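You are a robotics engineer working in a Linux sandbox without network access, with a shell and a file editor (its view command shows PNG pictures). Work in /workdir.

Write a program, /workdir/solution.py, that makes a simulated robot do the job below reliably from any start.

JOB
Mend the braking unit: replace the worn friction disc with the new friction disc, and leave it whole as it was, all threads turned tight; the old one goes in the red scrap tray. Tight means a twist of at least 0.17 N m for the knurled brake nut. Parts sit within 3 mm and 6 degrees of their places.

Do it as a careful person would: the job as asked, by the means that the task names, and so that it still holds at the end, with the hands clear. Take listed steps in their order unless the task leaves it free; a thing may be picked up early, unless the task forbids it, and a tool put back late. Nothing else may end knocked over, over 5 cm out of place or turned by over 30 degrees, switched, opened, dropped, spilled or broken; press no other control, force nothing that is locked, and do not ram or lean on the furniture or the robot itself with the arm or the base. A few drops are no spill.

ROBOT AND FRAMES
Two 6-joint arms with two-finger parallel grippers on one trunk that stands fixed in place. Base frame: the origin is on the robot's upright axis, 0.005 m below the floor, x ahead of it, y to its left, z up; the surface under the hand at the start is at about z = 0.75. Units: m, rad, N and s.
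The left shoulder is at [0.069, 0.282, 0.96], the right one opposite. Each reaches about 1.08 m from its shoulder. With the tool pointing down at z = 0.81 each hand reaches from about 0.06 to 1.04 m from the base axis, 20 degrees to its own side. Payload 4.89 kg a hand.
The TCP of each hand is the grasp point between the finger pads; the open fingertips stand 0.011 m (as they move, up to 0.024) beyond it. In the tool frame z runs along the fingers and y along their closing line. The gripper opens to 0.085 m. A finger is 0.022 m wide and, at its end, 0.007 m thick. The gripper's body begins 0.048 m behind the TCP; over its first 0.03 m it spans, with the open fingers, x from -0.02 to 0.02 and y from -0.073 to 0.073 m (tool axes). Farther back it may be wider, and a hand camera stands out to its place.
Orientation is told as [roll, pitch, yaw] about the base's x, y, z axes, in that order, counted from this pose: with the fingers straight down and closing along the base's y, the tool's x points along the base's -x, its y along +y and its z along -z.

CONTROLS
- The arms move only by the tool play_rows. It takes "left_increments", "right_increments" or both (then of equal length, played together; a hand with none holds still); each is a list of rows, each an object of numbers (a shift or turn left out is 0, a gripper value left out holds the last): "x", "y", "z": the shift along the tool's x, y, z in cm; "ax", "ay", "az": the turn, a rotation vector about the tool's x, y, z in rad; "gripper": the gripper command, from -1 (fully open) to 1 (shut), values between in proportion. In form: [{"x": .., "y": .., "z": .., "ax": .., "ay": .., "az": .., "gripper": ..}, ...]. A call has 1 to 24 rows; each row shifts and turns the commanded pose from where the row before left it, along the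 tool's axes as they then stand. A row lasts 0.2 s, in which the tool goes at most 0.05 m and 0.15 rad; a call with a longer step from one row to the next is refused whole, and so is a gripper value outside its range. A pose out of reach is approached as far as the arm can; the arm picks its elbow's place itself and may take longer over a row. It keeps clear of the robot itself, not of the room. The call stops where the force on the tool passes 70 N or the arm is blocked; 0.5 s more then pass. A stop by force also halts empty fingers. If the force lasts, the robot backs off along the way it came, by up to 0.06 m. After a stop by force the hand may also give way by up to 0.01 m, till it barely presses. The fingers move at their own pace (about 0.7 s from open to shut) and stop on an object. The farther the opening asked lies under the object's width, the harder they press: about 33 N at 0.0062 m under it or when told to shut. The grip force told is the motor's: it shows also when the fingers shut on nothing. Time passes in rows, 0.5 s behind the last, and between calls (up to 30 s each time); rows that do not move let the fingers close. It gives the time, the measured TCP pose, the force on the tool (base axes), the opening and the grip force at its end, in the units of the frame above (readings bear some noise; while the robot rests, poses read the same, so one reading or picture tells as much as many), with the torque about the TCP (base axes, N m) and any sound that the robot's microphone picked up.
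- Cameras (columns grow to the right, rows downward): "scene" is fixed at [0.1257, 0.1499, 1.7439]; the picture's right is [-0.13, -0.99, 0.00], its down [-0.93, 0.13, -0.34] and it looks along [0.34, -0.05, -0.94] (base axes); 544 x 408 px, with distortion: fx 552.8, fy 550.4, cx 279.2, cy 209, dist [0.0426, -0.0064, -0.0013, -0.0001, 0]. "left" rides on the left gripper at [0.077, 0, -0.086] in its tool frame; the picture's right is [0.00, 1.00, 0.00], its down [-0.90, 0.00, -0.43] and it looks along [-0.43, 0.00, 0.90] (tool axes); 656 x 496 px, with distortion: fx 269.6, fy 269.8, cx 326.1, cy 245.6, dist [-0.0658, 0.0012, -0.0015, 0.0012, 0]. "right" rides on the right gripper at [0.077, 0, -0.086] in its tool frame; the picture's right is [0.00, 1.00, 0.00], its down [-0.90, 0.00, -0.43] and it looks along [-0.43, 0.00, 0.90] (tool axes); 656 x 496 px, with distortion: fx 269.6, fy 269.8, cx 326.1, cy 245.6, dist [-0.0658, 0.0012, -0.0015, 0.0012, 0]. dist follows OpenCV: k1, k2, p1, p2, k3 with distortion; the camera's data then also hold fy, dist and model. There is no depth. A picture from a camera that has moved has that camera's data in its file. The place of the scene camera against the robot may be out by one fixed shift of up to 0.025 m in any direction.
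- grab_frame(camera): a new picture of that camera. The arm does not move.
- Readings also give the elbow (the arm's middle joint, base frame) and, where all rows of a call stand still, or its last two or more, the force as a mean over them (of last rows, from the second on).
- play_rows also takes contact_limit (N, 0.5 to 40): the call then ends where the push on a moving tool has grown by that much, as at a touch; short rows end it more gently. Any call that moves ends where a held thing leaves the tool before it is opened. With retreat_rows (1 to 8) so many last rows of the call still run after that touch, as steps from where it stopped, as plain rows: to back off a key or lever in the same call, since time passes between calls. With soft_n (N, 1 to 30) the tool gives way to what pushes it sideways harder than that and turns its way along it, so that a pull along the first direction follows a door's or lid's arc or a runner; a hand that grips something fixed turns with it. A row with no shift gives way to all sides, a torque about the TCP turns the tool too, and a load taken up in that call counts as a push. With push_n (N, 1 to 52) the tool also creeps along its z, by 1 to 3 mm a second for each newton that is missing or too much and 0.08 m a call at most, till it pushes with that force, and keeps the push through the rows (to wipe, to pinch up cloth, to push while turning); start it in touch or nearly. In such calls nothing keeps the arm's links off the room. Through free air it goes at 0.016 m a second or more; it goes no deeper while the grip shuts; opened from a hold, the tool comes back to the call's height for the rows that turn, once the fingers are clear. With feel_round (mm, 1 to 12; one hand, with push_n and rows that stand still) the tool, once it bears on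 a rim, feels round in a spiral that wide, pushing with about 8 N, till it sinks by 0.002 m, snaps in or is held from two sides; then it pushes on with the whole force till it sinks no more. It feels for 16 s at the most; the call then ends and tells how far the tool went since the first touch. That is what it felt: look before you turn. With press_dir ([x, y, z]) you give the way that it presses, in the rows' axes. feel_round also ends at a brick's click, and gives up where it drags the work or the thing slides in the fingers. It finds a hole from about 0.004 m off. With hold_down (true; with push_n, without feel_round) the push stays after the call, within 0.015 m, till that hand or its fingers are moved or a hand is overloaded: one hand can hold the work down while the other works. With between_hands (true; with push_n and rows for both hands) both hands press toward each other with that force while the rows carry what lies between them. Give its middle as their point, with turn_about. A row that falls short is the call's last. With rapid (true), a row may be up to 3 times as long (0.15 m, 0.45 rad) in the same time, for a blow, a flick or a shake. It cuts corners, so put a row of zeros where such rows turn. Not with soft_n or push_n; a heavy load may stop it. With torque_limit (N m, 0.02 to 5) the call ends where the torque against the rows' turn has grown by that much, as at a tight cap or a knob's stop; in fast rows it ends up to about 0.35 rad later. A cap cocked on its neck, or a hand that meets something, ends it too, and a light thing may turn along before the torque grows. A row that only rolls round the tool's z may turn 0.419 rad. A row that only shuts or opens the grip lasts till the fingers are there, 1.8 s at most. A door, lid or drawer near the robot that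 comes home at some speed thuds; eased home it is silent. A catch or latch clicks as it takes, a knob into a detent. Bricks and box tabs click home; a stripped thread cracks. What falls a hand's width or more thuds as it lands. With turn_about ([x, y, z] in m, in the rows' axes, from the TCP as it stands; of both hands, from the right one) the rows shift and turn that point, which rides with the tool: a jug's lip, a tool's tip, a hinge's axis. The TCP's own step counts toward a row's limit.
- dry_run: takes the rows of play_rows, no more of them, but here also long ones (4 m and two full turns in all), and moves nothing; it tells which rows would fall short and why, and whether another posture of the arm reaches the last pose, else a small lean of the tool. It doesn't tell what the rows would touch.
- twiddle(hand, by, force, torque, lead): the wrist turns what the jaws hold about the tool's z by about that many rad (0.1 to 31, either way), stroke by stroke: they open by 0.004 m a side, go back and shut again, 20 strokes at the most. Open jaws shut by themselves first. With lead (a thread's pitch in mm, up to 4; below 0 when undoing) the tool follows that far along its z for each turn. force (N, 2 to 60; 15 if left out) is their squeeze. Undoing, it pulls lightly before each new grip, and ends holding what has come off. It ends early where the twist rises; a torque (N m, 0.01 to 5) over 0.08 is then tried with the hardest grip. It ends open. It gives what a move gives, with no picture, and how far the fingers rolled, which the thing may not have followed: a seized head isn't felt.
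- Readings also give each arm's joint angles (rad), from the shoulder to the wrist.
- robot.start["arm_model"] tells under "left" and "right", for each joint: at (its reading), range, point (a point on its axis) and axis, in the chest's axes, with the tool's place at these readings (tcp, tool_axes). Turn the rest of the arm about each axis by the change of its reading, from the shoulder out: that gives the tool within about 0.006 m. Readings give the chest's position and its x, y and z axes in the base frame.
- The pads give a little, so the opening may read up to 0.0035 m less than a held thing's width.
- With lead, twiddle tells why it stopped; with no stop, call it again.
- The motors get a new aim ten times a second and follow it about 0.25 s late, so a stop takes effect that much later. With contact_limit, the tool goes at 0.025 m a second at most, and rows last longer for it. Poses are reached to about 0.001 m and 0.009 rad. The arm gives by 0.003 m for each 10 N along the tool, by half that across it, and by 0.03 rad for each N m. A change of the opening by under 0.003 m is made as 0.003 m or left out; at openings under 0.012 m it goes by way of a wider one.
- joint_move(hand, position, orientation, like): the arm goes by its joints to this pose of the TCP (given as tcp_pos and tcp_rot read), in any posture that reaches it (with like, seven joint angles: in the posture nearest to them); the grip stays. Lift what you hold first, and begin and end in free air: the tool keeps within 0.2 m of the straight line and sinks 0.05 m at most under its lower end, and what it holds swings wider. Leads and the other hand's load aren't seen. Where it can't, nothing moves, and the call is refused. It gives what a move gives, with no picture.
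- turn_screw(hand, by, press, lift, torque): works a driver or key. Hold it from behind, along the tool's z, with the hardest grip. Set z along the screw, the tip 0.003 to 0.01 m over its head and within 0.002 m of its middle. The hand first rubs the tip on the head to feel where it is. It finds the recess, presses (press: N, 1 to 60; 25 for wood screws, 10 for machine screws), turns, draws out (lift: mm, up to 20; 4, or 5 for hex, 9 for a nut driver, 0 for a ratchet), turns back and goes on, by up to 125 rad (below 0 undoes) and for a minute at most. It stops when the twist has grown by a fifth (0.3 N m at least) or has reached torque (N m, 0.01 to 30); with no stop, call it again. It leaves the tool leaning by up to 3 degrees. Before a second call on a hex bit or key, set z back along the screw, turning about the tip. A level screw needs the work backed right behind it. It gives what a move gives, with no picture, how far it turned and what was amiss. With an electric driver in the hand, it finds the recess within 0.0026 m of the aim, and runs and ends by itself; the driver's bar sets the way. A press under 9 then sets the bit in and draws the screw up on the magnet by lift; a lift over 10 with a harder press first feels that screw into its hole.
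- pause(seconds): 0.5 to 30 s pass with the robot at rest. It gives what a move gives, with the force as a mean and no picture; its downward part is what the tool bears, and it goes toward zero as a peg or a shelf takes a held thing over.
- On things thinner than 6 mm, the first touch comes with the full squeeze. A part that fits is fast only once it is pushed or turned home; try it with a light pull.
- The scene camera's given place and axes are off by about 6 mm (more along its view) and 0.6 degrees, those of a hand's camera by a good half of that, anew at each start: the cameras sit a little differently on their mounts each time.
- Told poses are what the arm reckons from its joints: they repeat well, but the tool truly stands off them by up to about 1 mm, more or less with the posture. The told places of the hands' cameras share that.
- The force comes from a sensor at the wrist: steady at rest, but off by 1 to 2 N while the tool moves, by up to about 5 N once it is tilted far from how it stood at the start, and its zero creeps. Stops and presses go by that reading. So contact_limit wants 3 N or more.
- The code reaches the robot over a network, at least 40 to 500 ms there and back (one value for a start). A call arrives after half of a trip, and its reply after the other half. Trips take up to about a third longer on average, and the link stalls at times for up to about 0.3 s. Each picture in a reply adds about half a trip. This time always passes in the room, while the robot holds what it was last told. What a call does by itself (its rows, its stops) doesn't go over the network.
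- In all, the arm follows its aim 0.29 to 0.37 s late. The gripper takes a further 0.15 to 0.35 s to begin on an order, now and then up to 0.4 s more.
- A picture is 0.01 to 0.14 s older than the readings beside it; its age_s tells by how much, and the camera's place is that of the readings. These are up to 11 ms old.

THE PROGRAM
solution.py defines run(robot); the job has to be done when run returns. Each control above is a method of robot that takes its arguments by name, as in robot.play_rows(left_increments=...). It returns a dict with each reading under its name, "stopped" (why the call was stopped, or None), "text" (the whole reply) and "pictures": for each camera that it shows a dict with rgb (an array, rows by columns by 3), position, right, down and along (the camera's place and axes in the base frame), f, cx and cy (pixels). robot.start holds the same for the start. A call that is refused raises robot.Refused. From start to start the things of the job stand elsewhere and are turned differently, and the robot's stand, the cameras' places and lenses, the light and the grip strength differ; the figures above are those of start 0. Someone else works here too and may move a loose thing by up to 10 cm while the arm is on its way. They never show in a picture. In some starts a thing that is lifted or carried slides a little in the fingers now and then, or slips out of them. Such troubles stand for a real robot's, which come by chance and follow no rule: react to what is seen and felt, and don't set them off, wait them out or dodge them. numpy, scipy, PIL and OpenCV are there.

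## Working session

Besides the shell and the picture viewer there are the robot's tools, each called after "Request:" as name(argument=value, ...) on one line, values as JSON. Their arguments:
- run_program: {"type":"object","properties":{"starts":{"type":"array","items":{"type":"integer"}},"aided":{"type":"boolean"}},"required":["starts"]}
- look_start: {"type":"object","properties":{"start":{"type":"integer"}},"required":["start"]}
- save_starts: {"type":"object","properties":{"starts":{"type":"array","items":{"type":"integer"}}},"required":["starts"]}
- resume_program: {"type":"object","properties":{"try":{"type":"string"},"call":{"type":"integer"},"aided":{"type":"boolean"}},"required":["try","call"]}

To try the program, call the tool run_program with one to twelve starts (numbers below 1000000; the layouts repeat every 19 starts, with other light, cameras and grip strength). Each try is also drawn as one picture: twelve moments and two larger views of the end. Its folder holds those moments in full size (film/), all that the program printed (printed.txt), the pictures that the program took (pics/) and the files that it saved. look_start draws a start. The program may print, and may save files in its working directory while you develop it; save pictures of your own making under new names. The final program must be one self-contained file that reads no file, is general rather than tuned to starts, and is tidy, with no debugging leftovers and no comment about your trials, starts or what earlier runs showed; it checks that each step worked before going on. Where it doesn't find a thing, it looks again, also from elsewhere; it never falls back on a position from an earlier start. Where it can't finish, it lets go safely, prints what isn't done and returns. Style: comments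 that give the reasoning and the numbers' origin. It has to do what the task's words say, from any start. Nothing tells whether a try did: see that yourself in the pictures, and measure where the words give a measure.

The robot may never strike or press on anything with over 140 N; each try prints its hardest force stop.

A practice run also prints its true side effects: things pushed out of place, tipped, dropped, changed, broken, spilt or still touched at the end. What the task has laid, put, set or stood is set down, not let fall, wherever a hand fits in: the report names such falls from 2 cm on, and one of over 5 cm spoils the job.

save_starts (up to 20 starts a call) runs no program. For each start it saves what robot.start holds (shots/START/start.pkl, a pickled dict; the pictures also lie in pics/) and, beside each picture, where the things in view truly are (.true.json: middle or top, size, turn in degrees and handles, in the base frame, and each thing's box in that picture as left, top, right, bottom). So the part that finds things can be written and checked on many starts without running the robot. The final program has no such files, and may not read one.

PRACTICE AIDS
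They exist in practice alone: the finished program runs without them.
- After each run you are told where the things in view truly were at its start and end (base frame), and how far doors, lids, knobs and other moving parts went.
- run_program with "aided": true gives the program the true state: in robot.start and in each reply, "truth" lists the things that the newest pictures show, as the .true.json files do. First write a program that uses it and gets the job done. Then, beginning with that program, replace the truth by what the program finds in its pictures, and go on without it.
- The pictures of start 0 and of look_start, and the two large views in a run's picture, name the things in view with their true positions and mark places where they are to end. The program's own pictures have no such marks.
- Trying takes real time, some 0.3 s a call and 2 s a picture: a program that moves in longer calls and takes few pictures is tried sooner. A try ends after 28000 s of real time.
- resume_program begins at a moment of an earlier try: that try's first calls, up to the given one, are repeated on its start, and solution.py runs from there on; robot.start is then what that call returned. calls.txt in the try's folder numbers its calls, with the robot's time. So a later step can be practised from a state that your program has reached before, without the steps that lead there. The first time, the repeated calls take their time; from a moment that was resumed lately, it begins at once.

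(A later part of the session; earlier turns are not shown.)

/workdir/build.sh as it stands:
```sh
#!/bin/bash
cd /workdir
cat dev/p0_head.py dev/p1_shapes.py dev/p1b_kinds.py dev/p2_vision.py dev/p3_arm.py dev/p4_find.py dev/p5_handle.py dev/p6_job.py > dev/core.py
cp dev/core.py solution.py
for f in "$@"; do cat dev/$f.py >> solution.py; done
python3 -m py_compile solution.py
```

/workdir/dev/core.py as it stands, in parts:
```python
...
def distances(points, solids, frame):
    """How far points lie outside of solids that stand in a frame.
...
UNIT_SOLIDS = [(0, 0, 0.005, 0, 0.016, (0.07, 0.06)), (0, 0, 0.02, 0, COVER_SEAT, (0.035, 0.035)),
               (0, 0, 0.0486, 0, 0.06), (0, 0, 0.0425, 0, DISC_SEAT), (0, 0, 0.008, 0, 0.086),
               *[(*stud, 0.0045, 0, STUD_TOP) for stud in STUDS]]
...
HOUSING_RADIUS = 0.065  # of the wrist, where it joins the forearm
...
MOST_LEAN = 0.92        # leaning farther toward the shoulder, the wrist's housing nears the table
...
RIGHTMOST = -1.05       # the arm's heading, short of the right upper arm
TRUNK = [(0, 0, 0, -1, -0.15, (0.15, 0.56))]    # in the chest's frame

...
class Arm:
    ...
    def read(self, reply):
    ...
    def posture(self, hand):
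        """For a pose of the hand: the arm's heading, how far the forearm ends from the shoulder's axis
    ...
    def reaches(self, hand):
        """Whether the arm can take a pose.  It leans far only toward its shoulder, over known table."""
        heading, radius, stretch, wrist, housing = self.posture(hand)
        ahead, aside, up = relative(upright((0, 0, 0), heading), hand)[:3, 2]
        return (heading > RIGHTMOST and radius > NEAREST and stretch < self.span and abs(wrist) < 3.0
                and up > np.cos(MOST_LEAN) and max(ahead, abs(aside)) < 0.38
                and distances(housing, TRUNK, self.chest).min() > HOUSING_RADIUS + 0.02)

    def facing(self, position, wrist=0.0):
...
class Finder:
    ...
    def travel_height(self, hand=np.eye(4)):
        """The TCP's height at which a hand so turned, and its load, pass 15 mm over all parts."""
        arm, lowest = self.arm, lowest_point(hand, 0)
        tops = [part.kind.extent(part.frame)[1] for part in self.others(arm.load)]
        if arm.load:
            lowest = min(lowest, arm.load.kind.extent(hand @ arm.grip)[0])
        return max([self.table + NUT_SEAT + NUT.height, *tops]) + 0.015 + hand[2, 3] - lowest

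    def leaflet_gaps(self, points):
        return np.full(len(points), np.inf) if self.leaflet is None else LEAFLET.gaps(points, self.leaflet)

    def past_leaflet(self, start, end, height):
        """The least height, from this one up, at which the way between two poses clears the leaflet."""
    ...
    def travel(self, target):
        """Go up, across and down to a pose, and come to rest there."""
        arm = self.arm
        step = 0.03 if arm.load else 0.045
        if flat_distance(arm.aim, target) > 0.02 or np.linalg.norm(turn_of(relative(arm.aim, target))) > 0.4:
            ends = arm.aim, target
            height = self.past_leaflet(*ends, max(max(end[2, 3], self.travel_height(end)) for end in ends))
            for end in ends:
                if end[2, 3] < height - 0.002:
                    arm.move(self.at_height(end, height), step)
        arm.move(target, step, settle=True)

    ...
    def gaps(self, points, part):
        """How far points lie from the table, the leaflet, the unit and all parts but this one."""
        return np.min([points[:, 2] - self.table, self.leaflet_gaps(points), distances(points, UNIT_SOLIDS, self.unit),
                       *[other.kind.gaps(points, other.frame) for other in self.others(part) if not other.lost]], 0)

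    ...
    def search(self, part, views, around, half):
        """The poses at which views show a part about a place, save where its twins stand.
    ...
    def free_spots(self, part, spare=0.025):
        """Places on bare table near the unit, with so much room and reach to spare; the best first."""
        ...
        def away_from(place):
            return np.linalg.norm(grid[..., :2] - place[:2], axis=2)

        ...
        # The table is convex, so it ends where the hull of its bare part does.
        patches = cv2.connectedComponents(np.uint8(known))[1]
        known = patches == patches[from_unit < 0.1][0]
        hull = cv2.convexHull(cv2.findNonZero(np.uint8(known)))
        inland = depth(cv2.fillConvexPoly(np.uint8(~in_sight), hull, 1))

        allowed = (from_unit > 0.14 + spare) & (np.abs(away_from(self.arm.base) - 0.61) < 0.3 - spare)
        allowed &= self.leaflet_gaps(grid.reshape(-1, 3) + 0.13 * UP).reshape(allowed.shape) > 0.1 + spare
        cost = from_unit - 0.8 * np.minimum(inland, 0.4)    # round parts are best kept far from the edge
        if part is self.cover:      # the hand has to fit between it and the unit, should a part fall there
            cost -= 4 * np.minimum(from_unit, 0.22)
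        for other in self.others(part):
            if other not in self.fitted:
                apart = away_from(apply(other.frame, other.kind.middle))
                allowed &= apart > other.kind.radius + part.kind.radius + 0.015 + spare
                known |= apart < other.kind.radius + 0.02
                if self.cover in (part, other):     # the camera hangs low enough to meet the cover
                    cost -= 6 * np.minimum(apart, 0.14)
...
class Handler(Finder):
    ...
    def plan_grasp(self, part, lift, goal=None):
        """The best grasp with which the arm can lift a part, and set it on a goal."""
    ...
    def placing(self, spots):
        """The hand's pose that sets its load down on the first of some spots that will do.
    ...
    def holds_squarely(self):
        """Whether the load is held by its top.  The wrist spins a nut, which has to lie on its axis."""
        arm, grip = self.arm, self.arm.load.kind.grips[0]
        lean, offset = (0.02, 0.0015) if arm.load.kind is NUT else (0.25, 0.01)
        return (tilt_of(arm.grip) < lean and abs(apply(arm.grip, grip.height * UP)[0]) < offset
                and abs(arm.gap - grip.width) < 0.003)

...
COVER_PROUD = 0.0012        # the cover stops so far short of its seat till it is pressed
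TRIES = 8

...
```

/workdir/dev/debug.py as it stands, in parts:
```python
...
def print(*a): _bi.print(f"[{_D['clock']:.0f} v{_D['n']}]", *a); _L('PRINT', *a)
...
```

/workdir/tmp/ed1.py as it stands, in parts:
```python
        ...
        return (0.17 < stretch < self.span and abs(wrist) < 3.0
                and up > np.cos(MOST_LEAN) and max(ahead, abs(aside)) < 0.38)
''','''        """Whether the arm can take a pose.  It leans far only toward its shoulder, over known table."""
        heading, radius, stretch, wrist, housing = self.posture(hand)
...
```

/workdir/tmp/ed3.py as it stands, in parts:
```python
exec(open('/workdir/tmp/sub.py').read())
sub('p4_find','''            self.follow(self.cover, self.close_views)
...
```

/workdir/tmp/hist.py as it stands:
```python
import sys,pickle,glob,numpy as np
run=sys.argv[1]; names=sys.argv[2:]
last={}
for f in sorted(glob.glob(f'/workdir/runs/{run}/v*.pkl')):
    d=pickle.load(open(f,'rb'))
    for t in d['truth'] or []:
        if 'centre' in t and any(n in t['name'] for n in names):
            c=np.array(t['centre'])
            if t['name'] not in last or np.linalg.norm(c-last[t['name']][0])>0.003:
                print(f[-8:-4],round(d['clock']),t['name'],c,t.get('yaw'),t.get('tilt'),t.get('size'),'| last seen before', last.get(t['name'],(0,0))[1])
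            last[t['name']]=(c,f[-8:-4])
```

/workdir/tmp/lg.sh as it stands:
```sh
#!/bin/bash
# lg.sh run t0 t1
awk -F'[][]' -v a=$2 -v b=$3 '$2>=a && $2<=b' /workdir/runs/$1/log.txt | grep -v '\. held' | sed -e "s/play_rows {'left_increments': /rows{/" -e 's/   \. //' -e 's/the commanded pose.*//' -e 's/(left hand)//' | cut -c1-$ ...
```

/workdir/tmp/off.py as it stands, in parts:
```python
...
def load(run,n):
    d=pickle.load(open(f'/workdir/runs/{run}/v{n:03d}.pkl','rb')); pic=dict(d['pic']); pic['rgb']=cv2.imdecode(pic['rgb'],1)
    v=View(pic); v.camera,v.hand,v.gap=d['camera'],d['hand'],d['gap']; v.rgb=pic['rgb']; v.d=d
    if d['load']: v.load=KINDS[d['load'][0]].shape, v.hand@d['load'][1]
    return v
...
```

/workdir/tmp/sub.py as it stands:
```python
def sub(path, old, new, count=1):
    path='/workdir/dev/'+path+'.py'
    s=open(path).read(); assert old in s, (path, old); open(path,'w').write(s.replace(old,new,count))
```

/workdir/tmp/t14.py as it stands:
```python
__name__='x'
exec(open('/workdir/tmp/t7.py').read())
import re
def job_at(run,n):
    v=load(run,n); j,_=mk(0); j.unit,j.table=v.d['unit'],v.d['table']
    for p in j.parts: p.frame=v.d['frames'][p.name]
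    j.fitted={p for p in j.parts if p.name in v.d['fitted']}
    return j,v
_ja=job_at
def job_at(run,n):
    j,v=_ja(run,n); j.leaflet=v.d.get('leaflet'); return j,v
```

```bash
cd /workdir && cat dev/p1_shapes.py dev/p2_vision.py
```

```text
# ---------------------------------------------------------------------------------------- shapes
# Sizes (m) are the parts' own, measured with the jaws and in calibrated pictures.

# How the colour inside an outline differs from the colour outside it, as RGB weights.
ANY = (0, 0, 0)
DARKER = (-0.58, -0.58, -0.58)
GREENER = (0, 1, 0)
BLUER = (0, 0, 1)
REDDER = (0.82, -0.41, -0.41)
YELLOWER = (0.55, 0.25, -0.8)


def ring(radius, z, tint=ANY, at=(0, 0), count=48, facing=1):
    """Samples of a circle, one a row: point, outward normal, tint, facing.

    `facing` is 1 for the rim of a top face, -1 for that of an underside, and 0 on a smooth flank.
    """
    angles = (np.arange(count) + 0.5) * 2 * np.pi / count
    normals = np.c_[np.cos(angles), np.sin(angles), np.zeros(count)]
    return np.c_[normals * radius + (*at, z), normals, np.tile((*tint, facing), (count, 1))]


def flank(radius, foot, top, tint=ANY, count=5):
    """Samples all over a cylinder's side; those on its skyline serve as outline."""
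    heights = foot + (np.arange(count) + 0.5) * (top - foot) / count
    return np.vstack([ring(radius, z, tint, facing=0) for z in heights])


def polygon(corners, z, tint=ANY, spacing=0.004):
    """Samples of a counter-clockwise polygon, keeping off the corners, which pictures blur."""
    corners = np.array(corners, float)
    rows = []
    for a, b in zip(corners, np.roll(corners, -1, axis=0)):
        length = np.linalg.norm(b - a)
        along = (b - a) / length
        for s in np.linspace(0.0014, length - 0.0014, max(3, round(length / spacing))):
            rows.append([*(a + along * s), z, along[1], -along[0], 0, *tint, 1])
    return np.array(rows)


def rectangle(half_x, half_y, y=0.0):
    return [(half_x, y - half_y), (half_x, y + half_y), (-half_x, y + half_y), (-half_x, y - half_y)]


def on_circle(radius, count):
    """Points spaced evenly round a circle, the first on the y axis."""
    angles = np.pi / 2 + np.arange(count) * 2 * np.pi / count
    return radius * np.c_[np.cos(angles), np.sin(angles)]


def distances(points, solids, frame):
    """How far points lie outside of solids that stand in a frame.

    A solid is a cylinder (x, y, radius, foot, top); two half widths more make it a rounded box.
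    """
    points = apply(np.linalg.inv(frame), points)
    result = np.inf
    for x, y, radius, foot, top, *half in solids:
        outside = np.abs(points[:, :2] - (x, y)) - (half or 0)
        beside = np.linalg.norm(np.maximum(outside, 0), axis=1) + np.minimum(outside.max(1), 0) - radius
        over = np.maximum(foot - points[:, 2], points[:, 2] - top)
        result = np.minimum(result, np.where(np.minimum(beside, over) > 0, np.hypot(beside, over),
                                             np.maximum(beside, over)))
    return result


class Shape:
    """Outlines to look for, and the cylinders (x, y, radius, foot, top) that can hide them."""

    def __init__(self, outlines, solids):
        self.points, self.normals, self.tints, self.facing = np.hsplit(np.vstack(outlines), (3, 6, 9))
        self.tangents = np.where(self.facing, np.cross(UP, self.normals), UP)
        self.solids = solids

    def outline(self, eye):
        """The samples that show as edges to an eye in the shape's frame, and their ways outward."""
        rays = eye - self.points
        rays /= np.linalg.norm(rays, axis=1, keepdims=True)
        skyline = np.abs((rays * self.normals).sum(1)) < np.pi / 48 * np.hypot(rays[:, 0], rays[:, 1])
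        end_on = np.abs((rays * self.tangents).sum(1)) > 0.93
        index = np.flatnonzero((skyline | (self.facing[:, 0] != 0)) & ~end_on)
        index = index[~self.hides(self.points[index], eye)]
        turned_away = (self.facing != 0) & (self.facing * rays[:, 2:] < 0.1)
        outward = np.where(turned_away, self.facing * UP, self.normals)
        if abs(rays[:, 2].mean()) < 0.6:
            # Faces seen at a glancing angle mirror the room; only the silhouette is sure to show.
            index = index[~self.hides((self.points + 0.001 * outward - 0.05 * rays)[index], eye)]
        return index, outward[index]

    def hides(self, points, eye):
        """Which points are hidden from the eye by this shape; both in the shape's frame."""
        rays = eye - points
        rise = np.where(np.abs(rays[:, 2]) < 1e-9, 1e-9, rays[:, 2])
        hidden = np.zeros(len(points), bool)
        for x, y, radius, foot, top, *_ in self.solids:
            a, b = (foot - points[:, 2]) / rise, (top - points[:, 2]) / rise
            enter, leave = np.maximum(np.minimum(a, b), 0), np.maximum(a, b)
            start = points[:, :2] - (x, y)
            nearest = -(start * rays[:, :2]).sum(1) / ((rays[:, :2] ** 2).sum(1) + 1e-12)
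            nearest = np.clip(nearest, enter, leave)[:, None]
            miss = np.linalg.norm(start + nearest * rays[:, :2], axis=1)
            hidden |= (leave > 1e-4) & (miss < radius - 0.0002)
        return hidden

# ---------------------------------------------------------------------------------------- vision

SEEN = 0.55     # the share of an outline that has to be found; chance gives about a quarter


class View:
    """A picture with its camera.  A hand's view also knows the hand's pose and what it holds."""

    def __init__(self, picture):
        self.image = cv2.GaussianBlur(np.asarray(picture["rgb"], np.float32), (0, 0), 0.7)
        self.camera = pose(picture["position"], Rotation.from_matrix(
            np.c_[picture["right"], picture["down"], picture["along"]]).as_rotvec())
        self.focal = np.array([picture["f"], picture.get("fy", picture["f"])])
        self.centre = np.array([picture["cx"], picture["cy"]])
        self.distortion = picture.get("dist", np.zeros(5))
        self.hand = self.gap = self.load = None

    def project(self, points, nudge=None):
        """Pixels of base-frame points; what is behind or far beside the camera falls outside."""
        camera = self.camera if nudge is None else self.camera @ nudge
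        local = (points - camera[:3, 3]) @ camera[:3, :3]
        x, y = (local[:, :2] / np.maximum(local[:, 2:], 1e-3)).T
        k1, k2, p1, p2, k3 = self.distortion
        r2 = x * x + y * y
        gain = 1 + r2 * (k1 + r2 * (k2 + r2 * k3))
        pixels = np.c_[x * gain + 2 * p1 * x * y + p2 * (r2 + 2 * x * x),
                       y * gain + 2 * p2 * x * y + p1 * (r2 + 2 * y * y)] * self.focal + self.centre
        pixels[(local[:, 2] < 0.01) | (r2 > 4)] = -1000
        return pixels

    def sample(self, pixels):
        return cv2.remap(self.image, pixels.astype(np.float32), None, cv2.INTER_LINEAR,
                         borderMode=cv2.BORDER_REPLICATE)

    def shows(self, points, past_load=True):
        """Which points lie in the picture, not behind the gripper nor behind what it holds."""
        pixels = self.project(points)
        size = np.array(self.image.shape[1::-1])
        shown = np.all((pixels > 3) & (pixels < size - 4), axis=1)
        if self.hand is None:
            return shown
        to_hand = np.linalg.inv(self.hand)
        local, eye = apply(to_hand, points), apply(to_hand, self.camera[:3, 3])
        # Follow each ray through the fingers' two sides; 30 mm over the TCP the palm begins.
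        for side in (FINGER_HALF_WIDTH, -FINGER_HALF_WIDTH):
            share = np.clip((side - local[:, 0]) / (eye[0] - local[:, 0] + 1e-9), 0, 1)
            x, y, z = (local + share[:, None] * (eye - local)).T
            outward, above_tip = np.abs(y) - self.gap / 2, z + fingertip(self.gap)
            finger = (above_tip > -0.001) & (outward > -0.0008) & (outward < thickness(above_tip) + 0.002)
            shown &= ~((np.abs(x) < FINGER_HALF_WIDTH + 1e-4) & (finger | (z > 0.03)))
        if past_load and self.load is not None:
            shape, frame = self.load
            to_load = np.linalg.inv(frame)
            shown &= ~shape.hides(apply(to_load, points), apply(to_load, self.camera[:3, 3]))
        return shown

    def plan(self, grid):
        """The colours at a grid of base-frame points, and which of them are in sight."""
        points = grid.reshape(-1, 3)
        colours = self.sample(self.project(points).reshape(*grid.shape[:2], 2))
        return colours, self.shows(points).reshape(grid.shape[:2])

    def edges(self, shape, frame, reach, held):
        """Look `reach` pixels to both sides of each visible outline sample for an edge.

        Gives the samples' numbers, the edges' pixels, the outline's normals in the picture, and
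        how far off each edge lies (infinite where there is none).
        """
        index, outward = shape.outline(relative(frame, self.camera)[:3, 3])
        shown = self.shows(apply(frame, shape.points[index]), past_load=not held)
        index, outward = index[shown], outward[shown]
        if len(index) == 0:
            return index, np.zeros((0, 2)), np.zeros((0, 2)), np.zeros(0)
        pixels, ahead, outside = (self.project(apply(frame, shape.points[index] + 1e-4 * way))
                                  for way in (0, shape.tangents[index], outward))
        along = (ahead - pixels) / (np.linalg.norm(ahead - pixels, axis=1, keepdims=True) + 1e-12)
        normal = along[:, ::-1] * (1, -1)
        normal *= np.sign(((outside - pixels) * normal).sum(1))[:, None]

        offsets = np.arange(-reach - 0.5, reach + 0.75, 0.5)
        line = pixels[:, None] + offsets[:, None] * normal[:, None]
        across = (self.sample(line - normal[:, None]) - self.sample(line + normal[:, None])) / 2
        lengthwise = (self.sample(line - along[:, None]) - self.sample(line + along[:, None])) / 2
        tints = shape.tints[index, None]
        size = np.linalg.norm(across, axis=2)
        strength = np.where(tints.any(axis=2), (across * tints).sum(2), size)

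        # An edge is a peak of the gradient that stands over the grain (3 grey levels a pixel) and
        # runs the outline's way.  The root keeps a strong neighbour from outbidding a near edge.
        before, middle, after = strength[:, :-2], strength[:, 1:-1], strength[:, 2:]
        aligned = (np.linalg.norm(lengthwise, axis=2) < 0.7 * size)[:, 1:-1]
        peaks = (middle >= before) & (middle > after) & (middle > 3) & aligned
        merit = peaks * np.sqrt(np.abs(middle)) * np.exp(-0.5 * (offsets[1:-1] / reach) ** 2)
        best = np.arange(len(index)), merit.argmax(1)
        bend = np.minimum(before[best] - 2 * middle[best] + after[best], -1e-6)
        offset = offsets[1:-1][best[1]] + np.clip(0.25 * (before[best] - after[best]) / bend, -0.5, 0.5)
        return index, pixels + offset[:, None] * normal, normal, np.where(peaks[best], offset, np.inf)


def match(shape, frame, views, held=False, reach=1.0, doubt=0):
    """The share of the visible outline that has an edge within `reach` pixels of its place.

    `doubt` adds so many misses to each view, which favours a pose that explains more edges.
    """
    offsets = np.concatenate([view.edges(shape, frame, reach, held)[3] for view in views])
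    count = max(len(offsets) + doubt * len(views), 0.3 * np.sum(shape.facing > 0))
    return float(np.sum(np.abs(offsets) < reach) / count)


def fit_with_camera(shape, frame, views, freedom, camera_freedom, axes=np.eye(3), held=False,
                    reaches=(7, 5, 3, 2, 1.5, 1.5)):
    """Move a shape, and the camera on its mount, till the outlines lie on the edges in the views.

    `freedom` is how far the shape may be expected to shift and turn along and about `axes`, and
    `camera_freedom` the same for the camera.  Gives the shape's pose and the camera's correction.
    """
    scale = np.r_[freedom, camera_freedom]
    free = np.flatnonzero(scale)
    pivot = apply(frame, (0, 0, shape.points[:, 2].max()))

    def unpack(values):
        full = np.zeros(12)
        full[free] = values * scale[free]
        moved = pose(pivot + axes @ full[:3], axes @ full[3:6]) @ pose(-pivot) @ frame
        return moved, pose(full[6:9], full[9:])

    def misses(values, found):
        moved, nudge = unpack(values)
        return np.concatenate([
            ((view.project(apply(moved, shape.points[index]), nudge) - pixels) * normal).sum(1)
            for view, (index, pixels, normal) in zip(views, found)])

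    values = np.zeros(len(free))
    for reach in reaches:
        moved, nudge = unpack(values)
        found = []
        for view in views:
            # Nudging the camera is the same as moving the shape the opposite way before it.
            seen = view.camera @ relative(view.camera @ nudge, moved)
            *columns, offset = view.edges(shape, seen, reach, held)
            found.append([column[np.isfinite(offset)] for column in columns])
        for _ in range(3):
            miss = misses(values, found)
            slopes = np.array([(misses(values + step, found) - miss) / 1e-3
                               for step in 1e-3 * np.eye(len(free))])
            weighted = slopes / (1 + (miss / (0.3 * reach)) ** 2)   # Cauchy: stray edges fade out
            values -= np.linalg.solve(weighted @ slopes.T + np.eye(len(free)), weighted @ miss + values)
    return unpack(values)


def fit(shape, frame, views, freedom, **options):
    return fit_with_camera(shape, frame, views, freedom, np.zeros(6), **options)[0]


def level_grid(centre, z, half, step):
    ticks = np.arange(-half, half, step)
    x, y = np.meshgrid(centre[0] + ticks, centre[1] + ticks)
    return np.dstack([x, y, np.full_like(x, z)])


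def patch_score(kind, colours, shown, step):
    """How well a patch of the kind's colour and size stands out at each place of a plan."""
    size = int((1.3 * kind.radius + 0.01) / step)
    radii = np.hypot(*np.mgrid[-size:size + 1, -size:size + 1]) * step
    inside, around = radii < kind.radius, (radii > 1.15 * kind.radius + 0.004) & (radii < size * step)
    likely = (kind.colour(colours) * shown).astype(np.float32)
    return cv2.filter2D(likely, -1, inside / inside.sum() - around / around.sum())


def rim_score(kind, colours, shown, step, squashes):
    """How much of a rim of the kind's size runs round each place of a plan.

    Bare metal mirrors the room and has no colour of its own.  Edges are compared by twice their
    angle, so that light on dark counts like dark on light; a tilted rim is a squashed circle.
    """
    slopes = sum(cv2.Sobel(colours, -1, *way, scale=1 / 8) * unit for way, unit in (((1, 0), 1), ((0, 1), 1j)))
    edges = (slopes ** 2).sum(2)
    edges = edges * shown / (np.abs(edges) + 50)
    size = int(kind.radius / step) + 2
    y, x = np.mgrid[-size:size + 1, -size:size + 1] * step
    scores = []
    for squash in squashes:
        for turn in np.exp(1j * np.arange(0, np.pi, np.pi / 6 if squash < 1 else np.pi)):
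            place = (x + 1j * y) / turn
            weight = np.exp(-((np.hypot(place.real, place.imag / squash) - kind.radius) / step) ** 2)
            wanted = np.exp(2j * np.angle((place.real + 1j * place.imag / squash ** 2) * turn))
            scores.append(sum(cv2.filter2D(part(edges).astype(np.float32), -1, part(wanted) * weight / weight.sum())
                              for part in (np.real, np.imag)))
    return np.max(scores, axis=0)


def proposals(kind, views, zone, tumbled):
    """Likely places of a thing's middle in a zone: a centre, a half width and heights over that.

    Of several views two have to agree, which rules out the pictures on the standing leaflet.
    """
    (x, y, z), half, rises = zone
    step = 0.003
    rate = patch_score
    if kind.colour is grey:
        rate = partial(rim_score, squashes=(1, 0.88, 0.76, 0.62) if tumbled else (1,))
    grids = np.array([level_grid((x, y), z + kind.middle[2] + rise, half, step) for rise in rises])
    score = np.array([np.sort([rate(kind, *view.plan(grid), step) for view in views], axis=0)[-2:][0]
                      for grid in grids])
    for _ in range(10 if tumbled else 6):
        best = np.unravel_index(score.argmax(), score.shape)
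        if score[best] < 0.15:
            return
        yield grids[best]
        score[np.linalg.norm((grids - grids[best]) * (1, 1, 0.4), axis=3) < 0.01 + 0.3 * kind.radius] = 0


def attitudes(steepest):
    """Turns that point a thing's axis to all sides, half a radian apart, up to this tilt."""
    for tilt in np.arange(0, min(steepest, np.pi) + 0.01, np.pi / 6):
        for way in np.linspace(0, 2 * np.pi, 1 + int(4 * np.pi * np.sin(tilt)), endpoint=False):
            yield tilt * np.cos(way), tilt * np.sin(way), 0


def refine(kind, frame, views, loose):
    """The pose near a guess that fits the views best; a loose thing may also rise and tilt.

    The round outlines go first, as they look alike at any turn; of the turns that look alike in
    all outlines, the one nearest to the guess is taken.
    """
    freedom = [0.02, 0.02, 0.01 * loose, 0.2 * loose, 0.2 * loose, 0.2]
    if kind.rounds:
        frame = fit(kind.rounds, frame, views, freedom)
    if kind.period:
        turns = [frame @ upright((0, 0, 0), turn)
                 for turn in np.arange(-kind.period / 2, kind.period / 2, 0.05)]
        reach = 2.0 if kind.rounds else 7.0
        frame = max(turns, key=lambda turned: match(kind.shape, turned, views, reach=reach))
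        frame = fit(kind.shape, frame, views, freedom, reaches=(2 * reach, reach, 2, 1.5, 1.5))
    if loose:
        # The tilt is the least sure figure: a thing that fits about as well at rest is at rest.
        rest = min(kind.rests, key=lambda tilt: abs(tilt - tilt_of(frame)))
        middle = apply(frame, kind.middle)
        level = fit(kind.shape, pose(middle, tipping(frame, rest)) @ pose(-middle) @ frame, views,
                    [0.02, 0.02, 0.01, 0, 0, 0.2], reaches=(3, 2, 1.5))
        if match(kind.shape, level, views) > match(kind.shape, frame, views) - 0.06:
            return level
    return frame


def is_seen(kind, frame, views):
    """Whether two of the views, or the only one, show such outlines with such a colour inside."""
    inside = apply(frame, ring(0.7 * kind.radius, kind.middle[2], count=24)[:, :3])
    votes = [match(kind.shape, frame, [view]) > SEEN
             and kind.colour(view.sample(view.project(inside)[None])).mean() > 0.4 for view in views]
    return sum(votes) >= min(2, len(views))


def detect(kind, views, zones, yaw=0.0, loose=True, tumbled=False):
    """The poses of the things of a kind in some zones, the best seen first.

    A thing that has tumbled may lean on something, by up to 65 degrees from a way it would rest.
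    """
    def merit(frame, reach=1.0):
        return match(kind.shape, frame, views, reach=reach, doubt=30)

    steepest = max(kind.rests) + 1.13 if tumbled else 0.5
    found = []
    for place in (place for zone in zones for place in proposals(kind, views, zone, tumbled)):
        guesses = [pose(place, turn) @ upright(-kind.middle, yaw) for turn in attitudes(steepest)]
        if kind.rounds:
            guesses = [fit(kind.rounds, guess, views, [0.02, 0.02, 0.005 * loose, 0, 0, 0], reaches=(9, 5))
                       for guess in guesses]
        guesses = sorted(guesses, key=partial(merit, reach=2.0))[-4:]
        found += [frame for frame in (refine(kind, guess, views, loose) for guess in guesses)
                  if is_seen(kind, frame, views) and tilt_of(frame) < steepest
                  and abs(apply(frame, kind.middle)[2] - place[2]) < 0.015 + 0.7 * kind.radius]
    if found and tumbled:   # the two ends of a round part look much alike
        found.append(refine(kind, max(found, key=merit) @ pose(kind.height * UP, (np.pi, 0, 0)), views, loose))
    distinct = []
    for frame in sorted(found, key=merit, reverse=True):
        middle = apply(frame, kind.middle)
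        if all(np.linalg.norm(apply(other, kind.middle) - middle) > 1.5 * kind.radius for other in distinct):
            distinct.append(frame)
    return distinct


def detect_leaflet(views, centre):
    """The pose of the leaflet that faces the robot near a point of the table, or None."""
    def merit(frame, reach=2.0):
        return match(LEAFLET.shape, frame, views, reach=reach, doubt=30)

    zone = centre, 0.5, (PICTURE_HEIGHT,)
    guesses = [upright(place, yaw) @ pose(turn=(LEAFLET_SLOPE, 0, 0)) for view in views
               for place in proposals(LEAFLET, [view], zone, False) for yaw in np.arange(-np.pi, 0, 0.05)]
    frames = [fit(LEAFLET.shape, guess, views, [0.02, 0.02, 0.005, 0, 0, 0.2], reaches=(12, 9, 7, 5, 3, 2))
              for guess in sorted(guesses, key=partial(merit, reach=7.0))[-6:]]
    # Set on the wrong red picture, half of the outline still fits.
    return max((frame for frame in frames if match(LEAFLET.shape, frame, views, reach=2.0) > 0.62),
               key=merit, default=None)


def bare_table(views, grid, sample):
    """Where some view shows a grid on the table to be bare, and where it is in sight at all.

    Bare table is smooth, and has the hue that prevails in a sample of the grid.
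    """
    plans = [view.plan(grid) for view in views]
    table = np.median(np.vstack([colours[shown & sample] for colours, shown in plans]), axis=0)
    bare = []
    for colours, shown in plans:
        hue = np.linalg.norm(shares(colours) - shares(table), axis=2)
        light = colours.sum(2) / table.sum()
        rough = cv2.morphologyEx(light, cv2.MORPH_GRADIENT, np.ones((3, 3), np.uint8))
        bare.append(shown & (hue < 0.04) & (light > 0.5) & (rough < 0.14))
    return np.any(bare, axis=0), np.any([shown for _, shown in plans], axis=0)
```

```bash
cd /workdir && tmp/lg.sh 025_start134 1165 1360 300 | grep -v "view v" | grep -B3 -A1 "out of reach\|placing" | cut -c1-290 | sed -e 's/left hand out of reach, approached as far as the arm can://'
```

```text
[1226] rows{1} [0.3414, 0.3434, 1.0607] [-0.002, -0.002, 0.211] F [-0.5, -0.6, -0.6] Tz 0.0 gap 0.0273 0.0 q6 -0.002 
[1228] rows{9} [0.2862, 0.1007, 1.0601] [0.005, -0.717, -0.367] F [-0.8, -0.1, -1.5] Tz 0.08 gap 0.0273 0.1 q6 0.318 
[1231] rows{10} [0.2867, 0.1015, 0.8022] [0.003, -0.717, -0.367] F [-1.0, -0.1, -1.4] Tz 0.1 gap 0.0273 0.0 q6 0.312 
[1233] rows{6, 'contact_limit': 8} [0.2951, 0.0994, 0.787] [0.003, -0.717, -0.367] F [-1.3, -0.8, -0.5] Tz 0.17 gap 0.0273 0.1 q6 0.298 [" row 4 (row 4: the arm would meet the robot's body; short by 0.007 m and 0.0 rad)"]
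[1233] PRINT fit and tighten nut 3: the arm falls short of its aim
--
[1272] rows{1} [0.3413, 0.3443, 1.0602] [-0.003, -0.003, 0.209] F [-1.0, -1.1, -0.8] Tz 0.0 gap 0.0273 0.1 q6 -0.01 
[1275] rows{9} [0.2793, 0.104, 1.0605] [0.0, -0.722, -0.297] F [-0.6, 0.3, -1.3] Tz 0.02 gap 0.0273 0.1 q6 0.414 
[1278] rows{10} [0.2789, 0.104, 0.8032] [0.0, -0.722, -0.297] F [-0.6, -0.1, -0.9] Tz 0.08 gap 0.0273 0.0 q6 0.414 
[1280] rows{7, 'contact_limit': 8} [0.2886, 0.1011, 0.7906] [0.002, -0.722, -0.297] F [-1.1, -0.3, -1.3] Tz 0.1 gap 0.0273 0.1 q6 0.398 [" row 3 (row 3: the arm would meet the robot's body; short by 0.007 m and 0.0 rad)"]
[1280] PRINT fit and tighten nut 3: the arm falls short of its aim
--
[1328] rows{6, 'contact_limit': 8} [0.3027, 0.0991, 0.7779] [-0.001, -0.654, -0.445] F [-1.1, -0.2, -0.9] Tz 0.11 gap 0.0268 0.0 q6 0.178 
[1329] rows{1} [0.3026, 0.0991, 0.7779] [-0.001, -0.654, -0.445] F [-1.0, 0.0, -0.8] Tz 0.09 gap 0.0141 35.9 q6 0.178 
[1331] rows{4, 'contact_limit': 20} [0.3027, 0.0991, 0.7894] [-0.001, -0.654, -0.445] F [-0.7, -0.3, -2.6] Tz 0.08 gap 0.0141 35.9 q6 0.178 
[1331] placing nut 3 186 hand [0.4647 0.7105 0.7658] y-112.9 t52.5 part [0.4689 0.7206 0.7504] y-127.9 t90.0
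[1335] rows{5} [0.3018, 0.0994, 0.9003] [0.0, -0.654, -0.443] F [-0.6, -0.1, -2.4] Tz 0.05 gap 0.0141 35.4 q6 0.18 
[1337] rows{23} [0.3295, 0.2016, 0.8997] [0.311, -0.476, -0.777] F [-0.5, -0.4, -1.7] Tz 0.05 gap 0.0141 35.9 q6 -0.368 [" row 5 (row 5: the arm would meet the robot's body; short by 0.021 m and 0.07 rad)"]
[1337] PRINT fit and tighten nut 3: the arm falls short of its aim
[1340] rows{8, 'contact_limit': 15} [0.3684, 0.1869, 0.9022] [0.311, -0.476, -0.777] F [-0.9, 0.0, -2.3] Tz 0.04 gap 0.0141 35.8 q6 -0.368 
[1342] rows{7} [0.3691, 0.1868, 1.0605] [0.309, -0.476, -0.775] F [-1.1, 0.2, -2.1] Tz 0.01 gap 0.0141 36.2 q6 -0.368 
[1345] rows{13} [0.3425, 0.344, 1.0604] [-0.002, 0.004, 0.213] F [-0.8, -0.8, -1.1] Tz 0.0 gap 0.0141 36.2 q6 0.0 
[1345] placing nut 3 225 hand [0.5069 0.7034 0.7658] y-117.2 t52.5 part [0.5119 0.7131 0.7504] y-132.2 t90.0
[1353] rows{22} [0.4559, 0.5943, 1.0592] [0.435, 0.471, -1.251] F [-0.6, -0.4, -0.7] Tz -0.06 gap 0.0 29.1 q6 -2.002 ['heard: thud, thud', 'stopped in row 16 : the held thing left the tool; 
```

```bash
cd /workdir && for r in "025_start126 780 1090" "025_start127 885 1150" "025_start134 965 1165" "024_start120 655 860"; do echo "== $r"; tmp/lg.sh $r 170 | grep "inspect nut\|PRINT\|grasp\|placing" | sed -e 's/ ERR.*//'; done
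```

```text
== 025_start126 780 1090
[788] inspect nut 1 True [0.906  0.2882 0.7495] y-2.1 t0.0 [0.94, 0.97, 0.8] 
[788] grasp nut 1 [0.     0.     0.0338] y-0.0 t0.0 0.02 hand [0.906  0.2882 0.7833] y-2.1 t0.0 room 0.0109
[797] PRINT fit and tighten nut 1: nut 1 has been moved
[847] inspect nut 1 True [0.9567 0.2242 0.7762] y-90.0 t180.0 [0.94, 0.77, 0.84] 
[874] grasp nut 1 [ 0.0115 -0.0115 -0.0106] y-45.0 t142.5 0.013 hand [0.9412 0.2292 0.7868] y-17.9 t37.5 room 0.012
[888] placing nut 1 128 hand [0.6985 0.0312 0.7748] y143.5 t52.5 part [0.7067 0.0251 0.7592] y-171.5 t90.0
[930] inspect nut 1 True [0.7065 0.0225 0.7597] y-173.3 t90.0 [0.7, 0.88, 0.76] 
[958] grasp nut 1 [ 0.0123 -0.0115  0.02  ] y136.8 t90.0 0.02 hand [0.7225 0.0106 0.7765] y-36.5 t0.0 room 0.0041
[974] placing nut 1 120 hand [0.9061 0.2829 0.7753] y-165.1 t0.0 part [0.9253 0.288  0.7592] y58.0 t90.0
[1007] inspect nut 1 True [0.9255 0.2874 0.7602] y62.3 t88.2 [0.88, 0.91, 0.81] 
[1036] grasp nut 1 [ 0.0129 -0.014   0.031 ] y-47.4 t41.2 0.02 hand [0.8961 0.2796 0.7801] y15.0 t47.0 room 0.004
[1050] placing nut 1 121 hand [0.7034 0.0275 0.7808] y143.5 t41.2 part [0.7188 0.0161 0.7496] y-169.2 t0.0
[1083] inspect nut 1 True [0.7191 0.0153 0.749 ] y-157.4 t0.0 [0.94, 0.93, 0.97] 
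[1083] grasp nut 1 [0.     0.     0.0338] y135.0 t0.0 0.02 hand [0.7191 0.0153 0.7829] y-22.4 t0.0 room 0.0105
== 025_start127 885 1150
[892] inspect nut 3 True [ 0.5421 -0.0531  0.7388] y-24.4 t0.0 [0.96, 0.92, 0.88] 
[892] grasp nut 3 [0.     0.     0.0338] y-15.0 t0.0 0.02 hand [ 0.5421 -0.0531  0.7726] y-39.4 t0.0 room 0.0106
[900] PRINT fit and tighten nut 3: nut 3 has been moved
[922] inspect nut 3 True [ 0.5717 -0.0384  0.7654] y0.0 t180.0 [0.81, 0.83, 0.81] 
[943] grasp nut 3 [-0.0108 -0.0187 -0.0055] y-120.0 t135.0 0.013 hand [ 0.5535 -0.0269  0.771 ] y-32.3 t45.0 room 0.0074
[957] placing nut 3 196 hand [0.4937 0.0659 0.7702] y139.0 t45.0 part [0.4985 0.0618 0.7488] y-101.0 t90.0
[1001] inspect nut 3 True [0.5009 0.0633 0.7494] y-101.5 t90.0 [0.76, 0.9, 0.63] 
[1022] grasp nut 3 [-0.0081 -0.0147  0.02  ] y61.1 t90.0 0.02 hand [0.5161 0.0503 0.7662] y-40.5 t0.1 room 0.0042
[1034] placing nut 3 185 hand [ 0.5377 -0.0388  0.7661] y162.9 t0.0 part [ 0.5561 -0.0445  0.7488] y101.9 t90.0
[1067] inspect nut 3 True [ 0.5567 -0.0435  0.7497] y91.1 t88.1 [0.77, 0.75, 0.69] 
[1087] grasp nut 3 [-0.0048 -0.0148  0.0312] y72.2 t37.5 0.02 hand [ 0.5274 -0.0346  0.7662] y163.2 t50.6 room 0.004
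[1106] placing nut 3 190 hand [0.4917 0.0666 0.7704] y-25.4 t37.5 part [0.5058 0.0599 0.7392] y-97.6 t0.0
[1140] inspect nut 3 True [0.507  0.0589 0.7387] y-85.5 t0.0 [0.9, 0.9, 0.89] 
[1140] grasp nut 3 [0.     0.     0.0338] y60.0 t0.0 0.02 hand [0.507  0.0589 0.7725] y-25.5 t0.0 room 0.0106
== 025_start134 965 1165
[974] inspect nut 3 True [0.6673 0.0231 0.7403] y-8.5 t0.0 [0.94, 0.93, 0.87] 
[974] grasp nut 3 [0.     0.     0.0338] y-15.0 t0.0 0.02 hand [0.6673 0.0231 0.7741] y-23.5 t0.0 room 0.0106
[982] PRINT fit and tighten nut 3: nut 3 has been moved
[1018] inspect nut 3 True [0.723  0.0481 0.7668] y-179.1 t180.0 [0.88, 0.87, 0.82] 
[1027] grasp nut 3 [-0.0157 -0.0042 -0.0106] y-165.0 t142.5 0.013 hand [0.7072 0.052  0.7774] y-13.7 t37.5 room 0.0087
[1041] placing nut 3 194 hand [0.4726 0.7147 0.7661] y-113.4 t52.5 part [0.4768 0.7244 0.7504] y51.6 t90.0
[1078] inspect nut 3 True [0.479  0.7247 0.751 ] y40.8 t90.0 [0.83, 0.85, 0.74] 
[1088] grasp nut 3 [-0.0151 -0.0073  0.02  ] y25.9 t90.0 0.02 hand [0.4869 0.743  0.7678] y66.6 t0.0 room 0.0042
[1101] placing nut 3 179 hand [0.3502 0.0717 0.7672] y162.2 t0.0 part [0.369  0.0656 0.7504] y136.3 t90.0
[1138] inspect nut 3 True [0.3691 0.0648 0.7512] y124.7 t90.0 [0.91, 0.91, 0.83] 
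[1150] grasp nut 3 [-0.0143 -0.0108  0.0268] y-142.9 t52.5 0.02 hand [0.3437 0.0732 0.7691] y-18.2 t37.5 room 0.0035
[1163] placing nut 3 176 hand [0.4676 0.7211 0.7678] y-112.6 t52.5 part [0.4747 0.7382 0.7408] y30.2 t0.0
[1165] PRINT fit and tighten nut 3: nut 3 has slipped out of the fingers
== 024_start120 655 860
[661] inspect nut 1 True [ 0.7299 -0.0187  0.7377] y-7.8 t0.0 [0.86, 0.91, 0.84] 
[661] grasp nut 1 [0.     0.     0.0338] y-15.0 t0.0 0.02 hand [ 0.7299 -0.0187  0.7715] y-22.8 t0.0 room 0.0113
[669] PRINT fit and tighten nut 1: nut 1 has been moved
[718] inspect nut 1 True [0.8118 0.0292 0.7476] y5.0 t90.0 [0.93, 0.87, 0.87] 
[740] grasp nut 1 [0.0119 0.0119 0.02  ] y45.0 t90.0 0.02 hand [0.799  0.0139 0.7644] y50.0 t0.0 room 0.0042
[755] placing nut 1 130 hand [0.8372 0.4795 0.7643] y29.4 t0.0 part [0.8549 0.4895 0.747 ] y-15.6 t90.0
[788] inspect nut 1 True [0.8548 0.489  0.7476] y-19.2 t90.0 [0.59, 0.93, 0.79] 
[803] grasp nut 1 [0.0102 0.0117 0.0312] y-131.0 t37.5 0.02 hand [0.8277 0.4735 0.7632] y-150.2 t52.5 room 0.0032
[820] placing nut 1 156 hand [ 0.7204 -0.0051  0.7688] y-53.5 t37.5 part [ 0.7299 -0.0179  0.7374] y77.5 t0.0
[852] inspect nut 1 True [ 0.7308 -0.0193  0.7375] y95.1 t0.0 [0.86, 0.93, 0.89] 
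[852] grasp nut 1 [0.     0.     0.0338] y-120.0 t0.0 0.02 hand [ 0.7308 -0.0193  0.7713] y-24.9 t0.0 room 0.0111
```

```bash
cd /workdir && sed -e 's/>0.003/>0.0005/' tmp/hist.py > tmp/hist2.py && python3 tmp/hist2.py 023_start77 leaflet | cut -c1-150 | head; python3 - <<'E'
import re,glob,numpy as np
# sideways forces at the end of free moves, by run
for r in ('025_start134','023_start77'):
    for l in open(f'/workdir/runs/{r}/log.txt'):
        m=re.search(r"\{'left_increments': \d+\} (\[.*?\]) (\[.*?\]) F (\[.*?\]) Tz \S+ gap (\S+)",l)
        if m and np.hypot(*eval(m[3])[:2])>3.2 and eval(m[1])[2]>0.9 or 'heard' in l: print(r,l[:210].strip().replace("play_rows {'left_increments'",''))
E
```

```text
v001 9 brake leaflet [0.7   0.357 0.885] -84.0 0 [0.42, 0.193, 0.265] | last seen before 0
v105 1254 brake leaflet [0.701 0.357 0.885] -84.0 0 [0.42, 0.193, 0.265] | last seen before v104
025_start134 [131]    . : 12, 'contact_limit': 36} [0.4005, 0.3566, 0.9518] [0.002, 0.002, 0.094] F [-0.9, -0.2, -1.5] Tz -0.02 gap 0.026 35.8 q6 -0.119 ['heard: pop']
025_start134 [460]    . : 13} [0.299, 0.6474, 0.8934] [0.002, -0.002, 1.178] F [-0.5, -0.5, -0.3] Tz -0.01 gap 0.0205 2.0 q6 0.002 ['heard: thud', 'stopped in row 13 (left hand): the held thing l
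025_start134 [1353]    . : 22} [0.4559, 0.5943, 1.0592] [0.435, 0.471, -1.251] F [-0.6, -0.4, -0.7] Tz -0.06 gap 0.0 29.1 q6 -2.002 ['heard: thud, thud', 'stopped in row 16 (left hand): the held
025_start134 [1736]    . : 1} [0.402, 0.3562, 0.9003] [0.002, 0.003, 0.211] F [-3.1, -1.0, 15.1] Tz 0.0 gap 0.0 25.7 q6 0.0
025_start134 [1738]    . : 1} [0.4013, 0.3568, 0.8992] [0.004, 0.0, 0.211] F [-5.8, 0.2, 29.0] Tz -0.02 gap 0.0 25.4 q6 0.0 ['heard: snap']
023_start77 [153]    . : 12, 'contact_limit': 36} [0.4009, 0.3566, 0.9638] [0.0, 0.002, 0.098] F [0.8, 0.3, -1.2] Tz -0.01 gap 0.026 33.5 q6 -0.115 ['heard: pop']
023_start77 [2423]    . : 7} [0.4106, 0.3119, 0.909] [-0.004, -0.005, 0.182] F [0.2, 0.9, -0.1] Tz 0.0 gap 0.0284 0.1 q6 0.106 ['heard: thud']
023_start77 [2852]    . : 1} [0.4023, 0.3565, 0.9113] [0.0, 0.0, 0.213] F [-2.5, 1.4, 28.9] Tz 0.0 gap 0.0 24.2 q6 0.002 ['heard: snap']
```

```bash
cd /workdir && cat > tmp/ed4.py <<'E'
exec(open('/workdir/tmp/sub.py').read())
sub('p3_arm','''                and up > np.cos(MOST_LEAN) and max(ahead, abs(aside)) < 0.38
                and distances(housing, TRUNK, self.chest).min() > HOUSING_RADIUS + 0.02)
''','''                and up > np.cos(MOST_LEAN) and max(ahead, abs(aside)) < 0.38)
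''')
sub('p3_arm','heading, radius, stretch, wrist, housing = self.posture(hand)','heading, radius, stretch, wrist, _ = self.posture(hand)')
sub('p3_arm',"TRUNK = [(0, 0, 0, -1, -0.15, (0.15, 0.56))]    # in the chest's frame","TRUNK = [(0, 0, 0.02, -1, -0.135, (0.15, 0.56))]    # in the chest's frame")
sub('p4_find','''        """How far points lie from the table, the leaflet, the unit and all parts but this one."""
        return np.min([points[:, 2] - self.table, self.leaflet_gaps(points), distances(points, UNIT_SOLIDS, self.unit),
''','''        """How far points lie from the table, the leaflet, the trunk, the unit and all parts but this one."""
        return np.min([points[:, 2] - self.table, self.leaflet_gaps(points),
                       distances(points, TRUNK, self.arm.chest), distances(points, UNIT_SOLIDS, self.unit),
''')
sub('p4_find','''        cost = from_unit - 0.8 * np.minimum(inland, 0.4)    # round parts are best kept far from the edge
''','''        # The way there counts most, then the way back to the unit; round parts are kept far from the edge.
        cost = 0.7 * away_from(part.frame[:3, 3]) + 0.3 * from_unit - 0.8 * np.minimum(inland, 0.4)
''')
sub('p4_find','''        """Go up, across and down to a pose, and come to rest there."""''','''        """Go up, across and down to a pose, and come to rest there.  A load is carried low."""''')
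sub('p4_find','''            height = self.past_leaflet(*ends, max(max(end[2, 3], self.travel_height(end)) for end in ends))
            for end in ends:
                if end[2, 3] < height - 0.002:
''','''            height = max(max(self.travel_height(end), 0 if arm.load else end[2, 3]) for end in ends)
            height = self.past_leaflet(*ends, height)
            for end in ends:
                if abs(end[2, 3] - height) > 0.002:
''')
sub('p6_job','TRIES = 8','TRIES = 12')
E
python3 tmp/ed4.py && ./build.sh && cat > tmp/t36.py <<'E'
exec(open('/workdir/tmp/t14.py').read())
def views_of(run,what):
    return [(int(m[1]),int(m[2])) for m in re.finditer(r"\[(\d+)\]   view v(\d+).*'"+what+"'",open(f'/workdir/runs/{run}/log.txt').read())]
for run,tt,name in [('025_start134',1018,'nut 3'),('025_start134',1225,'nut 3'),('025_start126',847,'nut 1'),('025_start127',922,'nut 3'),('024_start120',718,'nut 1'),('023_start77',2553,'nut 3')]:
    ns=[n for t,n in views_of(run,'inspect') if t<=tt][-3:]; ov=[n for t,n in views_of(run,'look_for_room') if ns[-1]<n<=ns[-1]+4]
    j,v=job_at(run,ov[0]); p=next(p for p in j.parts if p.name==name); p.handled=True
    j.close_views=[load(run,n) for n in ns]; j.overviews=[load(run,n) for n in ov]
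    t=time.time(); print(run,name,f2(p.frame),'unit',j.unit[:2,3])
    try:
      for k in range(5):
        c=j.plan_grasp(p,0.012); g,w,_=c; h=p.frame@g
        print('   grasp hand',f2(h),'q6',round(j.arm.posture(h).wrist,2),round(time.time()-t,1)); t=time.time()
        j.arm.load,j.arm.grip,j.arm.gap=p,np.linalg.inv(g),w
        if j.holds_squarely(): break
        sp=j.free_spots(p); h=j.placing(sp); p.frame=h@j.arm.grip; print('   place',len(sp),'part',f2(p.frame),round(time.time()-t,1)); t=time.time()
        p.handled=False
    except Mishap as m: print('   ',m,time.time()-t)
E
python3 tmp/t36.py
```

```text
025_start134 nut 3 [0.723  0.0481 0.7668] y-179.1 t180.0 unit [0.4007 0.3562]
   grasp hand [0.7072 0.052  0.7774] y-13.7 t37.5 q6 0.1 1.1
   place 74 part [0.4768 0.7244 0.7504] y51.7 t90.0 1.4
   grasp hand [0.4847 0.7428 0.7672] y66.7 t0.0 q6 0.26 0.2
   place 73 part [0.4645 0.7321 0.7504] y-127.6 t90.0 0.6
   grasp hand [0.4529 0.7042 0.7666] y-112.6 t48.8 q6 -2.85 0.2
   place 72 part [0.4587 0.7182 0.7408] y37.4 t0.0 0.2
   grasp hand [0.4587 0.7182 0.7746] y52.4 t0.0 q6 -0.0 0.8
025_start134 nut 3 [0.3164 0.0923 0.7672] y172.9 t180.0 unit [0.4004 0.3563]
   grasp hand [0.3164 0.0923 0.7675] y-36.0 t0.0 q6 -0.05 1.3
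   place 64 part [ 0.3744 -0.0217  0.7668] y0.0 t180.0 1.1
   grasp hand [ 0.3647 -0.0076  0.7763] y-55.3 t41.3 q6 -0.3 0.4
   place 64 part [ 0.4489 -0.0952  0.7504] y79.4 t90.0 1.4
   grasp hand [ 0.467  -0.1039  0.7672] y-25.6 t0.1 q6 0.26 0.2
   place 65 part [ 0.4639 -0.1043  0.7504] y-101.0 t90.0 0.7
   grasp hand [ 0.4378 -0.0915  0.7672] y-26.1 t45.0 q6 0.26 0.4
   place 65 part [ 0.4544 -0.0977  0.7408] y49.3 t0.0 0.2
   grasp hand [ 0.4544 -0.0977  0.7746] y-40.7 t0.0 q6 0.0 0.8
025_start126 nut 1 [0.9567 0.2242 0.7762] y-90.0 t180.0 unit [0.8328 0.1381]
   grasp hand [0.9412 0.2292 0.7868] y-17.9 t37.5 q6 -0.24 0.5
   place 43 part [ 0.7279 -0.0896  0.7592] y-178.4 t90.0 2.6
   grasp hand [ 0.7424 -0.1033  0.776 ] y-43.4 t0.0 q6 -0.26 0.2
   place 42 part [ 0.7534 -0.1033  0.7592] y31.5 t90.0 0.4
   grasp hand [ 0.7231 -0.0961  0.7747] y166.6 t52.5 q6 -2.93 0.1
   place 42 part [ 0.7388 -0.0999  0.7496] y-163.5 t0.0 0.2
   grasp hand [ 0.7388 -0.0999  0.7834] y-28.5 t0.0 q6 -0.0 0.8
025_start127 nut 3 [ 0.5717 -0.0384  0.7654] y0.0 t180.0 unit [0.6718 0.0859]
   grasp hand [ 0.5535 -0.0269  0.771 ] y-32.3 t45.0 q6 -0.03 0.4
   place 77 part [ 0.4448 -0.048   0.7488] y-113.2 t90.0 4.7
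   grasp hand [ 0.4568 -0.0641  0.7656] y-53.2 t0.0 q6 -0.26 0.2
   place 75 part [ 0.4676 -0.066   0.7488] y96.8 t90.0 0.8
   grasp hand [ 0.4409 -0.0545  0.7656] y-23.2 t45.0 q6 0.27 0.4
   place 77 part [ 0.4538 -0.0601  0.7392] y-113.3 t0.0 0.2
   grasp hand [ 0.4538 -0.0601  0.773 ] y-38.3 t0.0 q6 -0.0 0.8
024_start120 nut 1 [0.8118 0.0292 0.7476] y5.0 t90.0 unit [0.7359 0.1481]
   grasp hand [0.799  0.0139 0.7644] y50.0 t0.0 q6 1.22 0.4
   place 44 part [ 0.4706 -0.2058  0.747 ] y-76.7 t90.0 2.1
   grasp hand [ 0.445  -0.1899  0.7632] y148.3 t48.8 q6 -2.9 0.2
   place 46 part [ 0.4579 -0.1979  0.7374] y88.3 t0.0 0.1
   grasp hand [ 0.4579 -0.1979  0.7712] y-46.7 t0.0 q6 0.0 0.8
023_start77 nut 3 [0.3793 0.0742 0.7631] y-98.2 t90.0 unit [0.401  0.3563]
   grasp hand [0.3525 0.0821 0.7805] y-16.5 t41.3 q6 0.32 0.5
   place 94 part [ 0.431  -0.0937  0.7527] y41.4 t0.0 0.4
   grasp hand [ 0.431  -0.0937  0.7865] y-48.6 t0.0 q6 -0.12 0.8
```

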